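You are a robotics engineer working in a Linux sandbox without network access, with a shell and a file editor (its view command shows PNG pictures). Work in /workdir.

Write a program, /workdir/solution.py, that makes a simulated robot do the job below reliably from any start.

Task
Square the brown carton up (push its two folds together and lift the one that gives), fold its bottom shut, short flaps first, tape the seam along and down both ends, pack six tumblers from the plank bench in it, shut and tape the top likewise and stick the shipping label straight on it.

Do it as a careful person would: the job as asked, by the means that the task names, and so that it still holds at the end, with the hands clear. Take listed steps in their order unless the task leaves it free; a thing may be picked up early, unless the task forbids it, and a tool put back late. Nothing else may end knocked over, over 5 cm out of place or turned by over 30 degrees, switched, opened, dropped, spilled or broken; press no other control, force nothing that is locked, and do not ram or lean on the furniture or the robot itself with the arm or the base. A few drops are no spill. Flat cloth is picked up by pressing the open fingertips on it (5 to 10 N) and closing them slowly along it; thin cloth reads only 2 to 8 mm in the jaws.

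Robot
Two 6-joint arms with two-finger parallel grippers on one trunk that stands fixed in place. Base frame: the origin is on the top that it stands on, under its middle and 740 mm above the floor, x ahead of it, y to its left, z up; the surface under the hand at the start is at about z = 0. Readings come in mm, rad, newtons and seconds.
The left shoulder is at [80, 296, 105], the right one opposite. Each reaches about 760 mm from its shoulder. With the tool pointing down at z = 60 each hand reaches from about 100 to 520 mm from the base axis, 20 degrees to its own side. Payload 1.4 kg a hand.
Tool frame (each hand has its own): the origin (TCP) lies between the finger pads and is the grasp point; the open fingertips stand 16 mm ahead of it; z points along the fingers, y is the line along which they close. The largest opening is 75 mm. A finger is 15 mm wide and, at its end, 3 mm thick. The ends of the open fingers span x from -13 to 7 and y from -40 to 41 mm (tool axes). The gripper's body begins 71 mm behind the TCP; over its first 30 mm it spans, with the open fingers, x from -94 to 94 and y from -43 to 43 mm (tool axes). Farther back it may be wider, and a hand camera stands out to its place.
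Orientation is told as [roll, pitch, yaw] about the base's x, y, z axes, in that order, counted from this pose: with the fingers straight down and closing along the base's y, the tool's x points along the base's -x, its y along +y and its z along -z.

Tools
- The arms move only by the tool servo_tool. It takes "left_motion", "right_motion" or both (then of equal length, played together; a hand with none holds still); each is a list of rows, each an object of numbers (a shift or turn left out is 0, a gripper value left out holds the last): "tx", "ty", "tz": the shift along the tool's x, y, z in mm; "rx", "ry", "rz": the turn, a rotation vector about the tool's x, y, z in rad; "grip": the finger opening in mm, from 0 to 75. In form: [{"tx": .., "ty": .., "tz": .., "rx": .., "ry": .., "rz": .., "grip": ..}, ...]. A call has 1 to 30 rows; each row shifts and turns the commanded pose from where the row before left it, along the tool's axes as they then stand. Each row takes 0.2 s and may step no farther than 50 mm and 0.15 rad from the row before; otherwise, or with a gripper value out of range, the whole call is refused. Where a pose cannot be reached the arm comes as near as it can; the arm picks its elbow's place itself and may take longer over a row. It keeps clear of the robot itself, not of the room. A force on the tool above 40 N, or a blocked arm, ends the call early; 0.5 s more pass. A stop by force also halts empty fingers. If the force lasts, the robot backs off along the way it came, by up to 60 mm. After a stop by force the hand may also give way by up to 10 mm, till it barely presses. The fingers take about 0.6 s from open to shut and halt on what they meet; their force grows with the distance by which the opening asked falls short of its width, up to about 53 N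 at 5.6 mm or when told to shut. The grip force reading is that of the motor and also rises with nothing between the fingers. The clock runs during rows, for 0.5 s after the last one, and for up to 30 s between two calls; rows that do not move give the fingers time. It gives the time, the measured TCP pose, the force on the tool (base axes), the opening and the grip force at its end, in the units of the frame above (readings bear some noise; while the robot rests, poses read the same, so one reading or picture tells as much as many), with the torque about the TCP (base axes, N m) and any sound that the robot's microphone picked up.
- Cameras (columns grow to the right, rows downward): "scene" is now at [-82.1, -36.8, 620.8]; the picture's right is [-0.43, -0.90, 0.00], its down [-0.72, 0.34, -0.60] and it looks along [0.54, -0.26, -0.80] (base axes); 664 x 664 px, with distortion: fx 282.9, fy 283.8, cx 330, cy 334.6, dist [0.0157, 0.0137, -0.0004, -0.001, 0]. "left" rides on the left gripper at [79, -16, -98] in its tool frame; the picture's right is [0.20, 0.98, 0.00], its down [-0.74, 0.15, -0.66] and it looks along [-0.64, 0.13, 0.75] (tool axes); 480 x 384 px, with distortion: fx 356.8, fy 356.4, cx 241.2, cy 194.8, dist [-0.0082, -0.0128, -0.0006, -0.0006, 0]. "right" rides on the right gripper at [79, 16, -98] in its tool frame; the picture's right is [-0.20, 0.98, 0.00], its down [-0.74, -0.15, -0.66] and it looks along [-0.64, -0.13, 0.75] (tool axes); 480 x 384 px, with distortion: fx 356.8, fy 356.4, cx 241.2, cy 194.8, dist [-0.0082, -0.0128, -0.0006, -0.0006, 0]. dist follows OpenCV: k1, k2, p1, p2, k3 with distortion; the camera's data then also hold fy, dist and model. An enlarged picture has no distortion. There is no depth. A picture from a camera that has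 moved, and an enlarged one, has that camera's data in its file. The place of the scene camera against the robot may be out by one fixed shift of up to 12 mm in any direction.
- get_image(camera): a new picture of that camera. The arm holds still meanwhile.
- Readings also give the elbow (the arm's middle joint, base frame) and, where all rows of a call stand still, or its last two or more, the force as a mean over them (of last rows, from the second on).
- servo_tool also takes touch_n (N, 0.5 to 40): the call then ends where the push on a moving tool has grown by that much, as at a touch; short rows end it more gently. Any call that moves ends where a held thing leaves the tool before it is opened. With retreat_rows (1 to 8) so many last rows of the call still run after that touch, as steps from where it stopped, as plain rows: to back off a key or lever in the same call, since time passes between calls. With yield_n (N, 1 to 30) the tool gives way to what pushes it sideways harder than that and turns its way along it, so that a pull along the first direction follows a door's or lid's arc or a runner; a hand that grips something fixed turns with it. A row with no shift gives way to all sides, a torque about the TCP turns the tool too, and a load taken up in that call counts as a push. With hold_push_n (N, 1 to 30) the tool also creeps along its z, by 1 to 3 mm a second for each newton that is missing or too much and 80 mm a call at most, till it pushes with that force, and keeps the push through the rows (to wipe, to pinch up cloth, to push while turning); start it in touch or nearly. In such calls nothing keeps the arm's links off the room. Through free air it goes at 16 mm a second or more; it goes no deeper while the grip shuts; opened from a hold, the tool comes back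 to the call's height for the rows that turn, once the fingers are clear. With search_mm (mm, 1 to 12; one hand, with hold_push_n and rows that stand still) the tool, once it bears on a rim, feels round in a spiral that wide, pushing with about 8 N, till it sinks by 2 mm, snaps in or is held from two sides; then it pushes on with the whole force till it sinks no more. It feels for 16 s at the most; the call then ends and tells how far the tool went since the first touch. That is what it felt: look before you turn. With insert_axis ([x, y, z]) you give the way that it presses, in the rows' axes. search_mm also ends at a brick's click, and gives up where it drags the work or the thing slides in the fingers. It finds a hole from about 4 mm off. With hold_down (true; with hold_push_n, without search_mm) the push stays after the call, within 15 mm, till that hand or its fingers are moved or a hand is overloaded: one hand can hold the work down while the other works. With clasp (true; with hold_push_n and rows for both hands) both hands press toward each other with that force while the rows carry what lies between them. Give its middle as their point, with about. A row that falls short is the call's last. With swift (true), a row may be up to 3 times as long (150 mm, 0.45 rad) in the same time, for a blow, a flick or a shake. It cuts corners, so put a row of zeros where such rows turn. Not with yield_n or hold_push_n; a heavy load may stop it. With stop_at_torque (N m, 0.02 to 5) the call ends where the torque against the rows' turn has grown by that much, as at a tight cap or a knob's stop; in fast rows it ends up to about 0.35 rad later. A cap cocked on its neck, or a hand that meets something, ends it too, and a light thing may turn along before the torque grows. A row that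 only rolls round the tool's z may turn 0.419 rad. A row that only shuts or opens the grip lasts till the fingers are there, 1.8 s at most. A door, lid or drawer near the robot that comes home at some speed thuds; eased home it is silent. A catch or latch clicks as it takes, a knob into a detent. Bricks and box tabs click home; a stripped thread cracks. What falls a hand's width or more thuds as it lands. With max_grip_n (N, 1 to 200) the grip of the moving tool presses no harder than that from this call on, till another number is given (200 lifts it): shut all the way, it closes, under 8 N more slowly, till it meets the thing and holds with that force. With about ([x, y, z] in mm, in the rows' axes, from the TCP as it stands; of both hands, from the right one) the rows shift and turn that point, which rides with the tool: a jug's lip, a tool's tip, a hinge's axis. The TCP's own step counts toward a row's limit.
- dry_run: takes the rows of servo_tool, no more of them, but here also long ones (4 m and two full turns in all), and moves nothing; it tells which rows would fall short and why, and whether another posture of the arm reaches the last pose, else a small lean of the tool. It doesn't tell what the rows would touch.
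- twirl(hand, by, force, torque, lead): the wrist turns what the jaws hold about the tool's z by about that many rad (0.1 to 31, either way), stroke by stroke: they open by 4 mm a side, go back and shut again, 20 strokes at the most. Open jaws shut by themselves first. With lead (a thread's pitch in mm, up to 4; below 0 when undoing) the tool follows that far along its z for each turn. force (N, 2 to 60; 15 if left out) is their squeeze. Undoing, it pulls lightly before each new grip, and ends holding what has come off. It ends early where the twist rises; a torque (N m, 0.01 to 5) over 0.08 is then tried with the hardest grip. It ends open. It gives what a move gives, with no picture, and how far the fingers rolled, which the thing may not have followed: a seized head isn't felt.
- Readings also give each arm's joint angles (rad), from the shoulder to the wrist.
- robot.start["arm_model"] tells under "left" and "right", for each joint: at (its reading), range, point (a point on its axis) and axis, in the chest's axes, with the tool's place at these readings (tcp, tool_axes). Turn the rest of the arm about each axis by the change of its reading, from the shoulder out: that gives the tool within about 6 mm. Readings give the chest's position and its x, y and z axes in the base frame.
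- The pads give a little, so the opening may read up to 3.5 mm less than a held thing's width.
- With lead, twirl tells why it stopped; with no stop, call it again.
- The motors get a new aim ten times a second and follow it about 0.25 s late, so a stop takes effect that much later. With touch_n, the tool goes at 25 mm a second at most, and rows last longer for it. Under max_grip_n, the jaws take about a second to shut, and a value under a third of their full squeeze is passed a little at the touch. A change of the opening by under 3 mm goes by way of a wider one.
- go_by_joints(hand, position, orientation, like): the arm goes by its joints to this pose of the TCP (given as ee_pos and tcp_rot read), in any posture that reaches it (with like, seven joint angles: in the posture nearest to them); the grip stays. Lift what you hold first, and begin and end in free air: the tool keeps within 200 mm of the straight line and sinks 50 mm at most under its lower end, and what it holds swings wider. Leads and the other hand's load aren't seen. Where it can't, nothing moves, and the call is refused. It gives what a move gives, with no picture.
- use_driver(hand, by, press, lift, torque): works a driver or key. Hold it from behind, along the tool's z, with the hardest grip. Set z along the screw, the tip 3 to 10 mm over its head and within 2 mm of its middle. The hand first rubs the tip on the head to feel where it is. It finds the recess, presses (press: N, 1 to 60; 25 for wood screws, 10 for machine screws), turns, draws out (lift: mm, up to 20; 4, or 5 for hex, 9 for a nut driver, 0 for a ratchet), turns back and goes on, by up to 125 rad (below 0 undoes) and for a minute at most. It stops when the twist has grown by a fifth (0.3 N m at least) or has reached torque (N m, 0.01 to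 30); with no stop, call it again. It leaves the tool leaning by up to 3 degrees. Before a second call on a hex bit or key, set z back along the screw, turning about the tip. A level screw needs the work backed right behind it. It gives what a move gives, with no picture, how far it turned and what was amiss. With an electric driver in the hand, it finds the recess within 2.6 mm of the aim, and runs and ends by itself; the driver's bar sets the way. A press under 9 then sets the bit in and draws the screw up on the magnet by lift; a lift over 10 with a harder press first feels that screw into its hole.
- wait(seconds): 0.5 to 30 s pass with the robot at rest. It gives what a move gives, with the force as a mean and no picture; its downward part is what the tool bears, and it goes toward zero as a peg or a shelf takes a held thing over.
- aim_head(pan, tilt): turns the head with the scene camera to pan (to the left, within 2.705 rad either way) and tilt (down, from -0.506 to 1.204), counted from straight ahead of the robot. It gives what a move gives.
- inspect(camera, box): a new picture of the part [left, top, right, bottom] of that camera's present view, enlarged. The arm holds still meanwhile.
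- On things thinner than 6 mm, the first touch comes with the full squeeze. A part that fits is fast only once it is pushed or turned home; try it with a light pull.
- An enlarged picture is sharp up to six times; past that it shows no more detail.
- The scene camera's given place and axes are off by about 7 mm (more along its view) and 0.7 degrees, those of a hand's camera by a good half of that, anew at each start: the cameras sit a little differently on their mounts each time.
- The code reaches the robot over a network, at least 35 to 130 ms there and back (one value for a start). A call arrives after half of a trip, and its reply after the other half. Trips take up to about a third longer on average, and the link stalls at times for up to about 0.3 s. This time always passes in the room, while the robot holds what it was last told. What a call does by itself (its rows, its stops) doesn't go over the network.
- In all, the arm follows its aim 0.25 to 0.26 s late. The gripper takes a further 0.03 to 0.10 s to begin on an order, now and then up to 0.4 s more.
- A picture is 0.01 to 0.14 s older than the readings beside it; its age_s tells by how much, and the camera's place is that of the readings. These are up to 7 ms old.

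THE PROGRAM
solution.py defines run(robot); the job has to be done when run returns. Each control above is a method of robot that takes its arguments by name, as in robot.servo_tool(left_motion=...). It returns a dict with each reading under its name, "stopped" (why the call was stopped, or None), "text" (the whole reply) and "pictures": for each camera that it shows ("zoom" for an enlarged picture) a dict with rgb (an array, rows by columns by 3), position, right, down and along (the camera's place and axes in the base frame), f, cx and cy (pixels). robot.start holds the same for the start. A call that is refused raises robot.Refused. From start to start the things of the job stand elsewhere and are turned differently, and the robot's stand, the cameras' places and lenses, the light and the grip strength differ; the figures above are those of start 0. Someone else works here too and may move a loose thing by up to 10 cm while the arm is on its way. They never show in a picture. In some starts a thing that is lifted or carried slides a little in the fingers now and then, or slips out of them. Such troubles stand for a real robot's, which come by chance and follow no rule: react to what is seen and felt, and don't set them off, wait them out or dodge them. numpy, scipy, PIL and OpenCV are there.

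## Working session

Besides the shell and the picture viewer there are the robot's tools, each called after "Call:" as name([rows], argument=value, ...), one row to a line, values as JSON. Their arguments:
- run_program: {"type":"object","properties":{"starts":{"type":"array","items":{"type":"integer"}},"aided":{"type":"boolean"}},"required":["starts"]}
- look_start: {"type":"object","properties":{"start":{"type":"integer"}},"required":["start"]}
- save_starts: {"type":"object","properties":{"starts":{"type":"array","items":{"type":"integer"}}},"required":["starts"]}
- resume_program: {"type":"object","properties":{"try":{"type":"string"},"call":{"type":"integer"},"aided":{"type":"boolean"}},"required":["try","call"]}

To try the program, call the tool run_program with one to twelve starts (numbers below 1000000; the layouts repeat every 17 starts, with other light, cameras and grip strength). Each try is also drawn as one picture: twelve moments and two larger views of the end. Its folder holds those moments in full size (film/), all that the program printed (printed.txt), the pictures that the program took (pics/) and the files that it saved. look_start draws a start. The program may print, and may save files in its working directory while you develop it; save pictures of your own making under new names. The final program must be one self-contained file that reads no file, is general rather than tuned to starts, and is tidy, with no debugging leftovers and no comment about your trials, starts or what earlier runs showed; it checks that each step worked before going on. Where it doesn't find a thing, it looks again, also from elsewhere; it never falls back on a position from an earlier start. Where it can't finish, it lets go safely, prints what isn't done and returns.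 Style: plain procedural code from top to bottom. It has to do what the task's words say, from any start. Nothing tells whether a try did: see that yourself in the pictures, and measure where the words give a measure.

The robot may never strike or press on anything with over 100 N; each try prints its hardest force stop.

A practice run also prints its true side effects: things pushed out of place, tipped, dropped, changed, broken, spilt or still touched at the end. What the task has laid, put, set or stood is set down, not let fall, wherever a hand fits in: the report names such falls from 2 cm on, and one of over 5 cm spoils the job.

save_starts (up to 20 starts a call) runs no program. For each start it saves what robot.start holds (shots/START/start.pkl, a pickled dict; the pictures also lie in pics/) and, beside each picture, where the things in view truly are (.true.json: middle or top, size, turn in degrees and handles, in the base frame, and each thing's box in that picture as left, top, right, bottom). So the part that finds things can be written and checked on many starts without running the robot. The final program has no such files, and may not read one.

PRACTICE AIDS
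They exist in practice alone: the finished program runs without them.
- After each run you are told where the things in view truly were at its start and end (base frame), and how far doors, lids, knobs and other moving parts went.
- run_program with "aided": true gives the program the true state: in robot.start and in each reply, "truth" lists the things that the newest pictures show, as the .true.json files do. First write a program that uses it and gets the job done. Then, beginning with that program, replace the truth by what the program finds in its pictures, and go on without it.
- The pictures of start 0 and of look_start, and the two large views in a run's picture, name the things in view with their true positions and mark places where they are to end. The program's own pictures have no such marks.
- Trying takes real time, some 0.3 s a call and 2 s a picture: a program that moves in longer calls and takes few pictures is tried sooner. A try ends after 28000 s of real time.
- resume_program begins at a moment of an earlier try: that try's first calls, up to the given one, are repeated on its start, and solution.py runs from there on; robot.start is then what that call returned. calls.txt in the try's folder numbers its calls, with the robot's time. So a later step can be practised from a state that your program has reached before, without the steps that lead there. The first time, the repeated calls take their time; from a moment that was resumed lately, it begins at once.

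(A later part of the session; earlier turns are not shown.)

```bash
cd /workdir && cat src/z_job.py && cat src/g_shift.py && cat e.py && cat dev.py
```

```text
# ---------------------------------------------------------------- the job, step by step
# Each step starts from what it sees, so that it can be taken up again after a mishap.

def make_room():
    """Moves the tumblers and, if it must be, the label feeder out of the way of the carton and the hands."""
    gather_tumblers()
    label, berth = STATE['label'], feeder_berth()
    zones = list(WORK_ZONE)
    if berth is not label:
        zones += [solid(T, (-50, 110), (-190, 190), (-75, 100)) for T in frames_along([label, berth], 40)]
    note_label(berth)
    zones += [solid(T, (-180, 180), (-125, 125), (0, 100)) for T in flat_route()]
    note_label(label)
    clear_tumblers(zones)
    if berth is not label:
        slide_feeder(berth, confirm_label)
        see_label()
    gather_tumblers()
    clear_tumblers(zones)


def fetch_carton():
    for _ in range(4):
        distance, angle = apart(STATE['carton'], SQUARING_SITE)
        if distance < 14 and angle < 0.09:
            return
        spots = [(x, y, 13) for y in (0, 30, -30) for x in (-60, 0, -100, 60)]
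        margin, way = drag_poses(flat_route(), spots, 75, ['carton'])
        print('drag', round(distance), round(np.degrees(angle)), 'margin', margin)  # DEV
        if margin < 0:
            break
        drag(way, 75, DRAG_TIP, 12, 1, confirm_carton)
        note_carton(SQUARING_SITE, FLAT)
        park('right')
        see_carton()
    raise Trouble('the flat carton cannot be brought between the arms')


def square_up():
    if STATE['shape'] is FLAT:
        fetch_carton()
        flat = STATE['carton']
        square_carton()
        note_carton(flat @ place(-70, 0, 0), TUBE)
        park('right')
        if see_carton((STATE['carton'], TUBE), (flat, FLAT)) is FLAT:
            raise Trouble('the carton has not opened')


def tip_over(before, after, site, turn, half):
    """Rolls the carton from one shape into the next, unless it has that already."""
    if STATE['shape'] is before:
        bring_carton(site, 14)
        start = STATE['carton']
        goal = pose(site[:3, 3], start[:3, :3])
        roll_over(start @ place(0, 0, turn), half, goal)
        if see_carton((goal, after), (start, before)) is before:
            raise Trouble('the carton has not turned over')


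def stand_bottom_up():
    tip_over(TUBE, STANDING, STANDING_SITE, 90, 104)


def fold_bottom_short_flaps():
    bring_carton(STANDING_SITE, 14)
    fold_flap_pair(STATE['carton'] @ place(0, 0, 90), 102, 158, (52, 30), 0, 20, 138)
    see_carton((STATE['carton'], HALF_FOLDED), (STATE['carton'], STANDING))
    if min(see_flaps(0, 1)) < 66:
        raise Trouble('a short bottom flap has not stayed down')


def fold_bottom_long_flaps():
    if apart(STATE['carton'], SITE)[1] > 0.6:
        turn_by_flap(SITE)
        see_carton()
    bring_carton(SITE)
    fold_flap_pair(STATE['carton'], 72, 162, (57, 57), 0.45, 0, 90)
    see_carton((STATE['carton'], BOTTOM_FOLDED), (STATE['carton'], HALF_FOLDED))
    if min(see_flaps(2, 3)) < 35:
        raise Trouble('a long bottom flap has not stayed down')


def tape_shut(shut, depth):
    bring_carton(SITE)
    loose = STATE['shape']
    take_gun()
    whole = tape_seam(shut, depth)
    park('left')
    put_gun_down()
    park('right')
    if see_carton((STATE['carton'], shut), (STATE['carton'], loose)) is not shut or not tape_shows() or not whole:
        raise Trouble('the tape does not run unbroken along the seam and down both ends')


def tape_bottom():
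    tape_shut(BOTTOM_TAPED, 52)


def turn_upright():
    tip_over(BOTTOM_TAPED, ON_END, SITE, 0, 74)
    tip_over(ON_END, UPRIGHT, SITE, 0, 74)
    bring_carton(SITE)
    park('left', 'right')


def pack():
    gather_tumblers()
    for _ in range(20):
        if len(STATE['packed']) == 6:
            return
        pack_next()
    raise Trouble('not all tumblers are packed')


def fold_top_short_flaps():
    bring_carton(SITE)
    angles = see_flaps(0, 1)
    carton = crease_top_short_flaps([h for h, angle in zip(('left', 'right'), angles) if angle < 52])
    see_carton((carton, TOP_CREASED), (carton, UPRIGHT))
    if min(see_flaps(0, 1)) < 52:
        raise Trouble('a short top flap has not stayed down')


def fold_top():
    travel({h: 0 for h in SIDE}, **{h: at_top_end(h, STATE['carton'], -22, 46) for h in SIDE})
    hold_top_short_flaps()
    fold_top_long_flaps()
    note_carton(STATE['carton'], TOP_FOLDED)
    park('left', 'right')
    see_carton((STATE['carton'], TOP_FOLDED), (STATE['carton'], TOP_CREASED))
    if min(see_flaps(2, 3)) < 38:
        raise Trouble('a long top flap has not stayed down')


def tape_top():
    tape_shut(TOP_TAPED, 41)


def return_gun():
    """Slides the gun back to where it lay, rather a little short of it than beyond."""
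    home = STATE['homes']['gun']
    goal = shifted(home, -15 * rz(bearing(home[:3, 3]))[:, 0])
    see_gun()
    for leeway in (1, 1, 1, 1, 1.1, 1.2, 1.3):
        distance = max(np.linalg.norm(apply(STATE['gun'], p) - apply(home, p)) for p in (0 * X, ROLL))
        print('gun from home', distance, np.degrees(apart(STATE['gun'], home)[1]))  # DEV
        if distance < 35 * leeway and apart(STATE['gun'], home)[1] < 0.33 * leeway:
            return
        drag_gun(goal)
    raise Trouble('the tape gun is not back in its place')


def stick_label():
    if 'labelled' not in STATE:
        see_label()
        for _ in range(3):
            margin, site, hand, pick, lay, help_poses, spot, azimuth, up = label_plan()
            if site is STATE['carton']:
                break
            bring_carton(site)
        if margin < 0 or site is not STATE['carton']:
            raise Trouble('the hands have no room to bring the label to the carton')
        STATE['label spot'] = inverse(site) @ spot
        lay_label(hand, pick, lay, help_poses, azimuth, up)
    see_carton()
    label, size = fit_label(STATE['carton view'], STATE['carton'] @ STATE['label spot'])
    if np.abs(size - (100, 76)).max() > 15:
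        raise Trouble('the label does not lie on the carton')
    smooth_label(label)
    see_carton()
    label, size = fit_label(STATE['carton view'], label)
    print('label', (inverse(STATE['carton']) @ label)[:2, 3], np.degrees(yaw_of(inverse(STATE['carton']) @ label)), size)  # DEV
    if abs(np.sin(yaw_of(inverse(STATE['carton']) @ label))) > 0.14:
        print('The label is not quite straight.')


def return_feeder():
    label, home = STATE['label'], STATE['homes']['label']
    distance = apart(label, home)[0]
    if distance > 38:
        goal = between(label, home, 1 - 20 / distance)
        outline = apply(goal, FEEDER_OUTLINE[:-4])
        here = STATE['carton']
        for site in [here] + LABEL_SITES:
            note_carton(site, TOP_TAPED)
            if solid_distance(outline, STATE['solids']['carton']).min() > 10 and feeder_clasp(goal)[0] > 5:
                break
        note_carton(here, TOP_TAPED)
        bring_carton(site)
        slide_feeder(goal, lambda: None)


def withdraw():
    """Sets down what the hands hold and takes them clear."""
    stopped = STATE['reading'].get('stopped')
    for hand in SIDE:
        name, spot, _ = STATE['holding'].get(hand, (None, None, None))
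        if name and name != 'label' and (gap(hand) < 10 or 'left the tool' in str(stopped)):
            let_go(hand, 62)
            name, STATE['missed'] = None, True
        if name is None and gap(hand) < 10:
            set_grip(hand, 20)
        STATE['command'][hand] = read_pose(hand)
        STATE['astray'].add(hand)
        if np.abs(true_joints(hand, aim(hand)) - PARKED).max() > 0.2:
            move(step=15, **{hand: max((raised(hand, aim(hand), up) for up in (60, 30, 0)), key=lambda T: reach_margin(hand, T) > 0)})
        realign(hand)
    for hand, (name, spot, _) in list(STATE['holding'].items()):
        if OTHER[hand] not in STATE['holding']:
            park(OTHER[hand])
        if name == 'gun':
            put_gun_down()
        elif name != 'label':
            put_tumbler(hand, spot)
    park('left', 'right')


def look_again():
    """After a mishap: where the carton and the loose things are now."""
    if 'homes' in STATE:
        if STATE['shape'] is FLAT:
            note_carton(search('carton', flat_carton_in), FLAT)
        else:
            see_carton()
        if 'labelled' not in STATE:
            see_label()


STEPS = [(calibrate, 'calibrating the arms'), (survey, 'finding the things'), (make_room, 'making room'),
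         (square_up, 'squaring the carton up'), (stand_bottom_up, 'standing it bottom up'),
         (fold_bottom_short_flaps, 'folding the short bottom flaps'), (fold_bottom_long_flaps, 'folding the long bottom flaps'),
         (tape_bottom, 'taping the bottom'), (turn_upright, 'turning the carton upright'), (pack, 'packing the tumblers'),
         (fold_top_short_flaps, 'folding the short top flaps'), (fold_top, 'folding the long top flaps'),
         (tape_top, 'taping the top'), (return_gun, 'putting the tape gun back'), (stick_label, 'sticking the label on'),
         (return_feeder, 'putting the label feeder back')]


def see_through(step, words):
    """Does a step, and takes it up again a few times where it goes wrong. Tells whether it got done."""
    for tried in range(4):
        try:
            if tried:
                withdraw()
                look_again()
            step()
            return True
        except (Trouble, STATE['robot'].Refused) as trouble:
            print('While %s: %s' % (words, trouble))
            DEV_TROUBLE(step, tried)  # DEV
    return False


def run(robot):
    begin(robot)
    undone = []
    for k, (step, words) in enumerate(STEPS):
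        if not see_through(step, words):
            try:
                withdraw()
            except (Trouble, robot.Refused) as trouble:
                print('The hands are not clear: %s' % trouble)
            undone.append(words)
            if step not in (return_gun, stick_label):
                undone += [words for _, words in STEPS[k + 1:]]
                break
    print('Not done: %s.' % ', '.join(undone) if undone else 'The carton is packed, taped and labelled.')


# ---------------------------------------------------------------- shifting things over the bench

BENCH_FRICTION, DRAG_TIP = 0.38, vec(6, 0, 16)
ASKEW = 5  # the open carton is clasped that far off its middle, so that the squeeze holds it open
WORK_ZONE = [solid(np.eye(4), (30, far), across, (0, 250)) for far, across in ((358, (-55, 30)), (335, (-130, 130)), (315, (-300, 320)))]
FEEDER_GRIPS = {'left': 0, 'right': 66}  # the aims of two hands that press hard overlap, so they must interlock
FEEDER_OUTLINE = np.vstack([pieces_of(loop(rectangle(-26, 92, -60, 60, -40)))[:, 0], rectangle(-50, 0, -38, 38, 0)])


def frames_along(stations, spacing):
    frames = [stations[0]]
    for A, B in zip(stations, stations[1:]):
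        count = max(1, int(np.ceil(max(np.divide(apart(A, B), (spacing, spacing / 200))))))
        frames += [between(A, B, (k + 1) / count) for k in range(count)]
    return frames


def sweep_room(frames, outline, boxes):
    """How far a thing stays from these boxes on its way. What it stands close to at first only must not get closer."""
    margin = np.inf
    for box in boxes:
        distances = [solid_distance(apply(T, outline), box).min() for T in frames]
        margin = min(margin, min(distances) + max(0, 22 - distances[0]))
    return margin


def drag_poses(frames, spots, opening, ignore):
    """The roomiest way for both right fingertips to stay on one of these spots of a thing while it passes the frames."""
    def ways():
        for spot, turn in itertools.product(spots, np.radians([0, 30, -30, 60, -60, 90, -90])):
            outward = [bearing(apply(T, spot)) - yaw_of(T) for T in (frames[0], frames[-1])]
            azimuth = outward[0] + wrap(outward[1] - outward[0]) / 2 + turn
            tilted = ((T @ fingers_at(spot, leaning(azimuth, tilt), DRAG_TIP) for tilt in np.arange(0, 1.11, 0.05)) for T in frames)
            way = [next((T for T in poses if reach_margin('right', T) > 0.07), None) for poses in map(list, tilted)]
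            if all(T is not None for T in way):
                yield [raised('right', way[0], 50), *way, raised('right', way[-1], 50)]

    return roomiest('right', ways(), opening, ignore, ample=18)


def drag(way, opening, point, push, weight, confirm):
    """Presses a point of the hand on a thing and takes it along. The height of its top is felt anew for each stretch."""
    travel({'right': opening}, right=way[0])
    confirm()
    move(step=10, right=[raised('right', way[1], 12), pushing('right', way[1], -0.6 * push * Z, point)])
    for first in range(1, len(way) - 2, 3):
        stretch = way[first:min(first + 4, len(way) - 1)]
        level = np.clip(apply(where('right'), point)[2] - apply(stretch[0], point)[2], -10, 10) * Z
        pull = BENCH_FRICTION * (push + weight) * unit(apply(stretch[-1], point) - apply(stretch[0], point) + 1e-6)
        move(step=12, right=[pushing('right', shifted(T, level), pull - push * Z, point) for T in stretch])
        if apply(where('right'), point)[2] < apply(stretch[-1], point)[2] - 35:
            print('   slid off')  # DEV
            break
        print('   drag', level[2].round(), (apply(where('right'), point) - apply(stretch[-1], point)).round())  # DEV
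    here = where('right')
    move(step=8, right=[pushing('right', here, -0.6 * push * Z, point), raised('right', here, 15), raised('right', here, 50)])


def carry_poses(hand, start, goal, spot, opening, ignore, steepest=0.75):
    """Poses for clasping a spot of the wall on the hand's side, from one place to another."""
    def at(frame, out, lean):
        return frame @ on_wall(spot + SIDE[hand] * out * Y, -SIDE[hand] * Y, 0 * Z, lean)

    return roomiest(hand, ([raised(hand, at(start, 25, lean), up), at(start, 14, lean), at(start, 0, lean),
                            at(goal, 0, lean), at(goal, 16, lean), raised(hand, at(goal, 25, lean), 70)]
                           for up in (70, 35) for lean in (0.65, 0.5, 0.75, 0.35, 0.95, 1.1) if lean <= steepest), opening, ignore, ample=14)


def carry(poses, start, goal, grips, squeeze, pull, lift, confirm):
    """Clasps a thing between both hands and takes it from one place to another."""
    def clasped(hand, k, frame, up, force):
        return pushing(hand, shifted(poses[hand][k], up * Z), force - squeeze * SIDE[hand] * frame[:3, 1])

    force = pull * unit(goal[:3, 3] - start[:3, 3] + 1e-6)
    travel(grips, **{h: poses[h][0] for h in SIDE})
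    confirm()
    move(step=20, **{h: poses[h][1] for h in SIDE})
    ways = {h: [poses[h][2], clasped(h, 2, start, 0, 0), clasped(h, 2, start, lift, force),
                clasped(h, 3, goal, lift, force), clasped(h, 3, goal, 0, 0), poses[h][3], poses[h][4]] for h in SIDE}
    move(step=8, unbroken=squeeze > 10, **ways)
    move(step=20, **{h: poses[h][5] for h in SIDE})


def carton_clasp(goal):
    """Where the carton is clasped to take it to the goal: the margin, each hand's poses, and the two frames."""
    start, shape = STATE['carton'], STATE['shape']
    crosswise = abs(start[1, 0]) > 0.8
    turn = place(0, 0, -90 * np.sign(start[1, 0]) if crosswise else 0)
    across = (104 if crosswise else 74) * Y - ASKEW * ((shape is TUBE) * Z + (shape is STANDING) * X)
    options = []
    for ahead in (0, 8, 16):
        spot = vec(ahead, 0, max(55, shape['height']))
        plans = {h: carry_poses(h, start @ turn, goal @ turn, spot + SIDE[h] * across, 45, ['carton']) for h in SIDE}
        options.append((min(plan[0] for plan in plans.values()), {h: plans[h][1] for h in SIDE}, start @ turn, goal @ turn))
        if options[-1][0] > 5 or shape is not TUBE:
            break
    return max(options, key=lambda option: option[0])


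def bring_carton(goal, within=8.0):
    """Carries the carton to the goal unless it stands close enough to it."""
    for last in (False, False, True):
        distance, angle = apart(STATE['carton'], goal)
        if max(distance, 130 * angle) < within * (1 + last):
            return
        margin, poses, start, end = carton_clasp(goal)
        print('carry', round(distance), round(np.degrees(angle)), 'margin', round(margin))  # DEV
        if margin < -20 or last:
            raise Trouble('the carton cannot be brought to its place')
        loaded = len(STATE['packed']) / 6
        carry(poses, start, end, dict.fromkeys(SIDE, 45), 5 + 3 * loaded, loaded, 8, confirm_carton)
        see_carton((goal, STATE['shape']))


def feeder_clasp(goal, ignore=()):
    start, end = (T @ pose((41, 0, -LABEL_HEIGHT)) for T in (STATE['label'], goal))
    plans = {h: carry_poses(h, start, end, vec(0, 60 * SIDE[h], 35), FEEDER_GRIPS[h], ['feeder', 'label', *ignore], 1.1) for h in SIDE}
    return min(plan[0] for plan in plans.values()), {h: plans[h][1] for h in SIDE}, start, end


def feeder_berth():
    """The nearest place for the feeder outside the work zone."""
    label, best = STATE['label'], (-np.inf, None)
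    boxes = [STATE['solids'][name] for name in ('wall', 'leaflet', 'gun')]
    for shift in sorted([0 * Z, *level_grid(-10, 200, -200, 200, 10).reshape(-1, 3)], key=np.linalg.norm):
        goal = shifted(label, shift)
        if min(solid_distance(apply(goal, FEEDER_OUTLINE), zone).min() for zone in WORK_ZONE) > (8 if shift.any() else -3):
            if not shift.any():
                return label
            margin = sweep_room(frames_along([label, goal], 30), FEEDER_OUTLINE, boxes)
            margin = min(margin, feeder_clasp(goal, STATE['tumblers'])[0] if margin > best[0] else margin)
            best = max(best, (margin, goal), key=lambda option: option[0])
            if margin > 12:
                break
    print('berth', best[0], best[1][:2, 3] - label[:2, 3])  # DEV
    if best[0] < 0:
        raise Trouble('there is no place to slide the label feeder to')
    return best[1]


def slide_feeder(goal, confirm):
    margin, poses, start, end = feeder_clasp(goal)
    print('slide feeder', margin)  # DEV
    if margin < -5:
        raise Trouble('the hands have no room beside the label feeder')
    carry(poses, start, end, FEEDER_GRIPS, 15, 7, 0, confirm)
    note_label(goal)
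    park('left', 'right')
def tt(): look('scene'); print('   truth', [(t['centre'],t.get('tilt')) for t in truth('tumbler')])
def experiment(robot):
    DEV['halt']=4
    job(None,'survey'); gather_tumblers()
    if base_distance('right',apply(STATE['gun'],ROLL))>700:
        job('survey','make_room'); fetch_carton()
        for k in range(2):
            see_through(draw_gun_near,'draw')
            see_through(return_gun,'back')
        return
    for k in range(4):
        opts=[(tumbler_grasp('left',s,0,n),n) for n,s in STATE['tumblers'].items()]
        (m,grasp),name=max(opts,key=lambda o:o[0][0])
        try:
            take_tumbler('left',name,grasp)
            sp=sorted(free_spots(name,[]),key=lambda s:-min(110,min(solid_distance(s+5*Z,b) for b in STATE['solids'].values()))+abs(base_distance('left',s)-330)/5)[0]
            out=np.arctan2(sp[1]-300,sp[0]-60)
            travel(left=pose(sp+100*Z,leaning(out+(0,1.0,-1.0,0.5,-0.5)[k],0.9) if k<3 else leaning(out,0.3)@rx(0.9*(-1)**k)))
            let_go('left',68); pause(1.5); STATE['missed']=True; note_tumbler(name,sp); park('left'); tt()
        except Trouble as e: print('While',e); withdraw()
        see_through(gather_tumblers,'gather'); tt()
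# ---- development harness (never part of the final program)
import pickle, time, json, os, traceback, builtins, glob
np.set_printoptions(precision=2, suppress=True, linewidth=220)
DEV = {'calls': 0, 't0': time.time(), 'troubles': 0}
SHAPES = {n: globals()[n] for n in 'FLAT TUBE STANDING HALF_FOLDED BOTTOM_FOLDED BOTTOM_TAPED ON_END UPRIGHT TOP_CREASED TOP_FOLDED TOP_TAPED'.split()}
rad = np.radians
def print(*a, **k):
    with open('log.txt', 'a') as f: builtins.print('[%d]' % DEV['calls'], *a, file=f)
    if a and isinstance(a[0], str) and a[0].startswith(('While', 'Not done', 'The ')): builtins.print('[%d]' % DEV['calls'], *a)
class Counted:
    def __init__(s, robot): s._r = robot; s.start = robot.start; s.Refused = robot.Refused
    def __getattr__(s, name):
        f = getattr(s._r, name)
        def g(**kw):
            DEV['calls'] += 1
            r = f(**kw)
            if name == 'servo_tool':
                with open('log.pkl', 'ab') as o: pickle.dump((DEV['calls'], dict(STATE['command']), {k: v for k, v in r.items() if k != 'pictures'}), o)
                if r.get('heard') and 'rip' not in str(r['heard']): print('   HEARD', r['heard'])
            return r
        return g
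def DEV_VIEW(name, view):
    os.makedirs('views', exist_ok=True)
    pickle.dump({k: v for k, v in view.items() if k != 'rgb'} | {'name': name, 'truth': STATE.get('truth'), 'hands': {h: where(h) for h in SIDE}, 'gaps': {h: gap(h) for h in SIDE}, 'carton': STATE.get('carton')}, open('views/%03d.pkl' % DEV['calls'], 'wb'))
    view['call'] = DEV['calls']
    cv2.imwrite('views/%03d.png' % DEV['calls'], view['rgb'][..., ::-1], [cv2.IMWRITE_PNG_COMPRESSION, 1])
def shape_name(shape): return next((n for n, s in SHAPES.items() if s is shape), None)
def mark(name):
    st = {k: v for k, v in STATE.items() if k not in ('robot', 'shape', 'truth')}
    for k in ('overview', 'carton view'):
        if st.get(k): st[k] = {a: b for a, b in st[k].items() if a not in ('tones', 'card')}
    st['reading'] = {k: v for k, v in st['reading'].items() if k != 'pictures'}
    st['shape name'] = shape_name(STATE.get('shape'))
    pickle.dump((st, DEV['calls']), open('mark_%s.pkl' % name, 'wb'))
    print('MARK', name, 'clock', STATE['reading']['clock'], 'real', round(time.time() - DEV['t0']), 'cpu', round(time.process_time()))
def restore(run, name):
    st, DEV['calls'] = pickle.load(open('/workdir/runs/%s/mark_%s.pkl' % (run, name), 'rb'))
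    STATE.update(st)
    if st.get('shape name'): STATE['shape'] = SHAPES[st['shape name']]
def truth(*keys):
    return [t for t in (STATE.get('truth') or []) if any(k in t['name'] for k in keys)]
def angles():
    short = lambda n: ''.join({'back': 'K', 'bottom': 'b', 'top': 't', 'flap': '', 'wall': ''}.get(w, w[0].upper()) for w in n.split()[2:]) or 'C'
    if STATE.get('truth'): print('      ', ' '.join(sorted('%s=%s' % (short(t['name']), round(t['now']) if 'now' in t else (t.get('centre') or t.get('top'), t.get('yaw'), t.get('tilt'))) for t in truth('brown carton'))).replace('.0,', ',').replace(', ', ','))
def DEV_CARTON(frame, supports):
    print('   carton', frame[:2, 3].round(), round(np.degrees(yaw_of(frame)), 1), np.round(supports, 2)); angles()
class Halt(Exception): pass
def DEV_TROUBLE(step, tried):
    DEV['troubles'] += 1; DEV['grave'] = DEV.get('grave', 0) + ('not where' not in str(__import__('sys').exc_info()[1]))
    print(''.join(traceback.format_exc().split('\n    ')[0:0]), [f.name for f in traceback.extract_tb(__import__('sys').exc_info()[2])][1:])
    mark('trouble%d' % DEV['troubles']); look('scene')
    if 'carton' in STATE: snap()
    if DEV['grave'] >= DEV.get('halt', 99) or DEV['troubles'] > 8: raise Halt()
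def snap(points=None):
    if DEV.get('snaps', True):
        v = look_at(corners(STATE['carton'], (-130, 130), (-110, 110), (0, 230)) if points is None else points); angles(); return v
def from_mark(robot, marks):
    """restores the mark that matches the moment resumed; gives its name"""
    def miss(m):
        r = pickle.load(open('/workdir/runs/%s/mark_%s.pkl' % m, 'rb'))[0]['reading']
        return abs(r['clock'] - robot.start['clock']) / 300 + sum(np.abs(np.subtract(r[h + '_joint angles'], robot.start[h + '_joint angles'])).sum() for h in SIDE)
    m = min(marks, key=miss); restore(*m); builtins.print('resumed', m, DEV['calls']); print('resumed', m)
    return m[1]
def job(first=None, last=None):
    names = [s.__name__ for s, _ in STEPS]
    for step, words in STEPS[names.index(first) + 1 if first else 0:names.index(last) + 1 if last else None]:
        if not see_through(step, words):
            builtins.print('FAILED at', step.__name__); withdraw(); return False
        mark(step.__name__)
    return True
def run(robot):
    begin(Counted(robot))
    try:
        experiment(robot)
    except Halt:
        builtins.print('halted')
    except Exception:
        print(traceback.format_exc()); builtins.print(traceback.format_exc()[-500:])
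    mark('end'); builtins.print('calls', DEV['calls'], 'clock', round(STATE['reading']['clock']), 'real', round(time.time() - DEV['t0']))
def replay_state(run, call):
    """the arms' state after a call of an earlier run"""
    with open('/workdir/runs/%s/log.pkl' % run, 'rb') as f:
        while True:
            try: n, cmd, r = pickle.load(f)
            except EOFError: break
            if n > call: break
            STATE['command'] = cmd; STATE['reading'] = r
    DEV['calls'] = call; STATE['astray'] = set()
def felt(h, point=TIP):
    q = ik(h, read_pose(h))[0]; tau = (ik(h, STATE['command'][h])[0] - q) * STIFFNESS
    w = 1 / np.array([1, 1, 1, .15, .15, .15])
    return np.linalg.lstsq((jacobian(h, q, point)[:3] * 1e-3).T * w[:, None], tau * w, rcond=None)[0]
say = builtins.print
```

```bash
cd /workdir && cat src/a_kin.py src/b_move.py
```

```text
import itertools

import numpy as np
import cv2
from scipy.ndimage import gaussian_filter1d, map_coordinates
from scipy.optimize import least_squares
from scipy.spatial import ConvexHull
from scipy.spatial.distance import cdist
from scipy.spatial.transform import Rotation

# ---------------------------------------------------------------- geometry

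SIDE = {'left': 1, 'right': -1}
OTHER = {'left': 'right', 'right': 'left'}
TOOL_DOWN = np.diag([-1.0, 1.0, -1.0])
Q_LOW = np.array([-2.583, -1.536, 0.035, -1.536, 0.035, -2.059])
Q_HIGH = np.array([3.019, 2.059, 3.054, 1.536, 3.107, 2.059])
UPPER_ARM, FOREARM, FOREARM_BEND, WRIST, HAND, CRANK = 264.0, 252.2, 0.2402, 74.0, 166.3, 44.0
X, Y, Z = np.eye(3)
TIP = np.array([3.0, 0.0, 16.0])


def vec(*values):
    return np.array(values, float)


def unit(v):
    return np.asarray(v, float) / np.linalg.norm(v)


def wrap(angle):
    return (angle + np.pi) % (2 * np.pi) - np.pi


def rx(a):
    c, s = np.cos(a), np.sin(a)
    return np.array([[1, 0, 0], [0, c, -s], [0, s, c]])


def ry(a):
    c, s = np.cos(a), np.sin(a)
    return np.array([[c, 0, s], [0, 1, 0], [-s, 0, c]])


def rz(a):
    c, s = np.cos(a), np.sin(a)
    return np.array([[c, -s, 0], [s, c, 0], [0, 0, 1]])


def turn_matrix(rotvec):
    return cv2.Rodrigues(np.asarray(rotvec, float))[0]


def turn_vector(R):
    return Rotation.from_matrix(R).as_rotvec()


def pose(position=(0, 0, 0), R=None):
    T = np.eye(4)
    T[:3, 3] = position
    if R is not None:
        T[:3, :3] = R
    return T


def place(x, y, degrees):
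    return pose((x, y, 0), rz(np.radians(degrees)))


def yaw_of(T):
    return np.arctan2(T[1, 0], T[0, 0])


def inverse(T):
    return pose(-T[:3, :3].T @ T[:3, 3], T[:3, :3].T)


def apply(T, points):
    return np.asarray(points, float) @ T[:3, :3].T + T[:3, 3]


def shifted(T, by):
    return pose(T[:3, 3] + by, T[:3, :3])


def tool_axes(along, closing):
    """Tool orientation from the fingers' direction and their closing line."""
    z = unit(along)
    y = unit(closing - np.dot(closing, z) * z)
    return np.column_stack([np.cross(y, z), y, z])


def leaning(azimuth, tilt):
    """Fingers that point down and, by tilt, toward the azimuth; their closing line stays level."""
    return rz(azimuth) @ ry(-tilt) @ TOOL_DOWN


def fingers_at(tip, R, point=TIP):
    return pose(np.asarray(tip, float) - R @ point, R)


def on_wall(spot, inward, twist, lean):
    """Both fingertips on an upright wall, their line twisted from level and the hand leaning over it."""
    closing = turn_matrix(twist) @ np.cross(Z, inward)
    return fingers_at(spot, tool_axes(np.cos(lean) * inward + np.sin(lean) * np.cross(closing, inward), closing))


def base_distance(hand, spot):
    return np.hypot(spot[0] - 60, spot[1] - 300 * SIDE[hand])


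def bearing(spot, hand='right'):
    """The direction from an arm's base to a spot."""
    return np.arctan2(spot[1] - 300 * SIDE[hand], spot[0] - 60)


def arm_chain(hand, q):
    """Tool pose and the shoulder, elbow, two wrist points and the wrist motor's end for joint angles q."""
    s = -SIDE[hand]
    swing = rz(s * q[0])
    shoulder = vec(60, 300 * SIDE[hand], 105.1) + 20 * swing[:, 0]
    elbow = shoulder + UPPER_ARM * swing @ ry(q[1])[:, 2]
    knuckle = elbow + FOREARM * swing @ ry(q[1] + q[2] - FOREARM_BEND)[:, 2]
    B = swing @ ry(q[1] + q[2] + q[3])
    wrist = knuckle + WRIST * B[:, 2]
    R = B @ rx(s * (q[4] - np.pi / 2)) @ rz(s * q[5])
    return pose(wrist + R @ [CRANK, 0, HAND], R), np.array([shoulder, elbow, knuckle, wrist, wrist - 72 * B[:, 0]])


def fk(hand, q):
    return arm_chain(hand, q)[0]


def ik(hand, T):
    """Joint angles for a tool pose, and their least distance from a limit (below 0: out of reach)."""
    s = -SIDE[hand]
    w = T[:3, 3] - T[:3, :3] @ [CRANK, 0, HAND] - [60, 300 * SIDE[hand], 105.1]
    swing = np.arctan2(w[1], w[0])
    M = rz(-swing) @ T[:3, :3]
    side, pitch = -np.arcsin(np.clip(M[1, 2], -1, 1)), np.arctan2(M[0, 2], M[2, 2])
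    N = (ry(pitch) @ rx(side)).T @ M
    u, v = np.hypot(w[0], w[1]) - 20 - WRIST * np.sin(pitch), w[2] - WRIST * np.cos(pitch)
    c = (u * u + v * v - UPPER_ARM ** 2 - FOREARM ** 2) / (2 * UPPER_ARM * FOREARM)
    bend = np.arccos(np.clip(c, -1, 1))
    q2 = np.arctan2(u, v) - np.arctan2(FOREARM * np.sin(bend), UPPER_ARM + FOREARM * np.cos(bend))
    q3 = bend + FOREARM_BEND
    q = vec(s * swing, q2, q3, wrap(pitch - q2 - q3), np.pi / 2 + s * side, s * np.arctan2(N[1, 0], N[0, 0]))
    return q, min((q - Q_LOW).min(), (Q_HIGH - q).min(), 4 * (1 - c))


def gravity_load(hand, q):
    """Rough torque (N m) that the arm's own weight puts on each joint."""
    T, (shoulder, elbow, knuckle, wrist, _) = arm_chain(hand, q)
    places = np.array([(shoulder + elbow) / 2, (elbow + knuckle) / 2, (knuckle + wrist) / 2, wrist,
                       wrist + T[:3, :3] @ [5, 0, 80]])
    weights = 9.81e-3 * vec(1.2, 1.0, 0.45, 0.4, 0.7)
    swing = rz(-SIDE[hand] * q[0])
    load = np.zeros(6)
    for joint, first, point in ((1, 0, shoulder), (2, 1, elbow), (3, 2, knuckle)):
        load[joint] = weights[first:] @ ((places[first:] - point) @ swing[:, 0])
    return load


# ---------------------------------------------------------------- moving

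STATE = {}
STIFFNESS = vec(80, 80, 80, 10.5, 10.5, 10.5)


class Trouble(Exception):
    """A step of the job could not be done."""


def begin(robot):
    STATE.update(robot=robot, reading=robot.start, scene_fix=np.eye(4),
                 sag=np.zeros(6), load={h: (0, None) for h in SIDE},
                 offset={h: np.zeros(6) for h in SIDE}, shift={h: np.zeros(3) for h in SIDE},
                 mount={h: np.eye(4) for h in SIDE}, solids={}, astray=set(), tumblers={}, fallen={}, holding={}, packed=[], held={h: np.zeros((0, 3)) for h in SIDE})
    STATE['command'] = {h: read_pose(h) for h in SIDE}


def read_joints(hand, reading=None):
    return np.delete((reading or STATE['reading'])[hand + '_joint angles'], 2)


def read_pose(hand, reading=None):
    reading = reading or STATE['reading']
    R = Rotation.from_euler('xyz', reading[hand + '_tcp_rot']).as_matrix() @ TOOL_DOWN
    return pose(reading[hand + '_ee_pos'], R)


def joint_error(hand, q):
    return STATE['offset'][hand] + STATE['sag'] * gravity_load(hand, q)


def to_true(hand, T):
    """Where the tool truly is when it reads T."""
    q = ik(hand, T)[0]
    return true_pose(hand, q + joint_error(hand, q))


def true_pose(hand, q):
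    return shifted(fk(hand, q), STATE['shift'][hand])


def true_joints(hand, T):
    return ik(hand, shifted(T, -STATE['shift'][hand]))[0]


def motor_joints(hand, T):
    q = true_joints(hand, T)
    return q - joint_error(hand, q - joint_error(hand, q)) + load_lead(hand, q)


def load_lead(hand, q):
    """How far the motors' aims must lead for the joints to bear what the hand carries."""
    weight, centre = STATE['load'][hand]
    return 1e-3 * weight * jacobian(hand, q, centre)[2] / STIFFNESS if weight else np.zeros(6)


def where(hand):
    return to_true(hand, read_pose(hand))


def aim(hand):
    told = ik(hand, STATE['command'][hand])[0]
    q = told + joint_error(hand, told)
    for _ in range(3):
        read = told - load_lead(hand, q)
        q = read + joint_error(hand, read)
    return true_pose(hand, q)


def jacobian(hand, q, point):
    """How a point of the tool shifts (mm) and how the tool turns for each joint."""
    T = fk(hand, q)
    others = [fk(hand, q + 1e-4 * step) for step in np.eye(6)]
    return np.array([np.r_[apply(U, point) - apply(T, point), turn_vector(U[:3, :3] @ T[:3, :3].T)]
                     for U in others]).T / 1e-4


def pushing(hand, T, push, point=TIP):
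    """The pose to ask for so that the soft arm, held at T, pushes with that force (N) at a point of the tool."""
    q, offset = true_joints(hand, T), STATE['offset'][hand]
    q = q + 1e-3 * jacobian(hand, q, point)[:3].T @ np.asarray(push, float) / STIFFNESS
    allowed = np.clip(q, Q_LOW + np.maximum(offset, 0) + 0.01, Q_HIGH + np.minimum(offset, 0) - 0.01)
    return true_pose(hand, allowed if np.abs(allowed - q).max() < 0.1 else q)


def tip_in(frame, hand, point=TIP):
    return apply(inverse(frame) @ where(hand), point)


def gap(hand):
    return STATE['reading'][hand + '_finger_gap']


def reach_margin(hand, T):
    q, margin = ik(hand, shifted(T, -STATE['shift'][hand]))
    q = q - STATE['offset'][hand]
    return min(margin, (q - Q_LOW).min(), (Q_HIGH - q).min())


def apart(A, B):
    """Distance (mm) and angle (rad) between two poses."""
    cosine = (np.trace(A[:3, :3].T @ B[:3, :3]) - 1) / 2
    return np.linalg.norm(A[:3, 3] - B[:3, 3]), np.arccos(np.clip(cosine, -1, 1))


def between(A, B, share):
    turn = turn_vector(A[:3, :3].T @ B[:3, :3])
    return pose(A[:3, 3] + share * (B[:3, 3] - A[:3, 3]), A[:3, :3] @ turn_matrix(share * turn))


def play(paths, grips=None, **options):
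    """Runs the hands through equally long lists of true poses, a row each. Tells whether it ended at a touch."""
    count = len(next(iter(paths.values())))
    for first in range(0, count, 30):
        motions = {}
        for hand, path in paths.items():
            rows = []
            for T in path[first:first + 30]:
                goal = fk(hand, motor_joints(hand, T))
                step = inverse(STATE['command'][hand]) @ goal
                row = dict(zip(('tx', 'ty', 'tz', 'rx', 'ry', 'rz'),
                               map(float, [*step[:3, 3], *turn_vector(step[:3, :3])])))
                if grips and hand in grips:
                    row['grip'] = float(grips[hand])
                rows.append(row)
                STATE['command'][hand] = goal
            motions[hand + '_motion'] = rows
        reading = STATE['reading'] = STATE['robot'].servo_tool(**motions, **options)
        if 'out of reach' in reading['text'] or reading['stopped']:
            print('   STOP', [l[:150] for l in reading['text'].split('\n') if ('stopped' in l and 'as was asked' not in l) or 'out of reach' in l])  # DEV
            STATE['astray'] |= set(paths)
        if reading['stopped']:
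            for hand in paths:
                STATE['command'][hand] = read_pose(hand)
            if 'touch_n' in options:
                return True
            raise Trouble('a move ended early: %s' % reading['stopped'])
    return False


def realign(hand):
    """After a move that ended early, gives the arm its aim anew as a whole pose. Needs free air."""
    if hand in STATE['astray']:
        T = STATE['command'][hand]
        angles = Rotation.from_matrix(T[:3, :3] @ TOOL_DOWN).as_euler('xyz')
        try:
            STATE['reading'] = STATE['robot'].go_by_joints(
                hand=hand, position=T[:3, 3].tolist(), orientation=angles.tolist(),
                like=np.insert(ik(hand, T)[0], 2, 0).tolist())
            STATE['astray'].discard(hand)
        except STATE['robot'].Refused as refusal:
            print('the %s arm keeps its aim: %s' % (hand, refusal))


def move(step=30.0, turn=0.11, grips=None, options=None, unbroken=False, **goals):
    """Straight lines through true poses; lists for two hands are passed point by point together. An unbroken move takes
    longer steps where it wouldn't fit into one call."""
    goals = {h: g if isinstance(g, list) else [g] for h, g in goals.items()}
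    legs = max(map(len, goals.values()))
    goals = {h: [aim(h)] + g + g[-1:] * (legs - len(g)) for h, g in goals.items()}
    spans = np.array([[apart(A, B) for A, B in zip(g, g[1:])] for g in goals.values()]).max(0)
    if unbroken:
        step = max(step, spans[:, 0].sum() / (29 - legs))
    counts = np.maximum(1, np.ceil((spans / [step, turn]).max(1) - 1e-6)).astype(int)
    paths = {h: [between(A, B, (i + 1) / count) for A, B, count in zip(g, g[1:], counts) for i in range(count)] for h, g in goals.items()}
    for h, path in paths.items():
        if min(reach_margin(h, T) for T in path) < 0:
            raise Trouble('the %s hand cannot reach along its way' % h)
    return play(paths, grips, **(options or {}))


def steer(hand, T, push=(0, 0, 0), lead=(0, 0, 0), within=5.0, rounds=2, axes=(1, 1, 1), step=10.0):
    """Brings the fingertips to a pose against what resists, aiming beyond it by what they fall short along the axes.
    Gives that lead, to be kept for the next stretch."""
    for _ in range(rounds):
        move(step=step, **{hand: shifted(pushing(hand, T, push), lead)})
        short = (apply(T, TIP) - apply(where(hand), TIP)) * axes
        if np.linalg.norm(short) < within:
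            break
        lead = np.clip(lead + short, -25, 25)
    return lead


def feel_down(hand, T, point=TIP):
    """Sets a point of the hand lightly on what it is meant to touch at T, and gives the height there."""
    move(step=5, **{hand: [shifted(T, 10 * Z), pushing(hand, shifted(T, -6 * Z), -3.5 * Z, point)]})
    return apply(where(hand), point)[2]


def pause(seconds):
    STATE['reading'] = STATE['robot'].wait(seconds=seconds)


def bear_down(hand, T, push):
    """Presses on what lies under the fingertips at T."""
    steer(hand, T, -push * Z, rounds=3, within=3, axes=(1, 1, 0))


def lean_on(hand, push, point=TIP):
    """Pushes from where the hand stands; less hard where the soft arm trails its aim so far that it counts as blocked."""
    T, resting = where(hand), read_pose(hand)
    for share in (1, 0.8, 0.6):
        try:
            return move(step=10, **{hand: pushing(hand, T, share * push, point)})
        except Trouble:
            if 'blocked' not in str(STATE['reading']['stopped']):
                raise
            STATE['command'][hand] = resting
    raise Trouble('the %s arm is blocked' % hand)


def joint_path(hand, waypoints, step=42.0):
    path = []
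    for qa, qb in zip(waypoints, waypoints[1:]):
        probes = [true_pose(hand, qa + (qb - qa) * k / 8) for k in range(9)]
        spans = np.array([apart(A, B) for A, B in zip(probes, probes[1:])])
        count = max(1, int(np.ceil(8 * (spans / [step, step / 320]).max())))
        path += [true_pose(hand, qa + (qb - qa) * (k + 1) / count) for k in range(count)]
    return path


def swing(grips=None, **goals):
    """Moves by the joints to true joint angles."""
    paths = {h: joint_path(h, [true_joints(h, aim(h)), np.asarray(q, float)]) for h, q in goals.items()}
    count = max(map(len, paths.values()))
    return play({h: p + p[-1:] * (count - len(p)) for h, p in paths.items()}, grips)


def set_grip(hand, opening, **options):
    play({hand: [aim(hand)]}, {hand: opening}, **options)
    return gap(hand)
```

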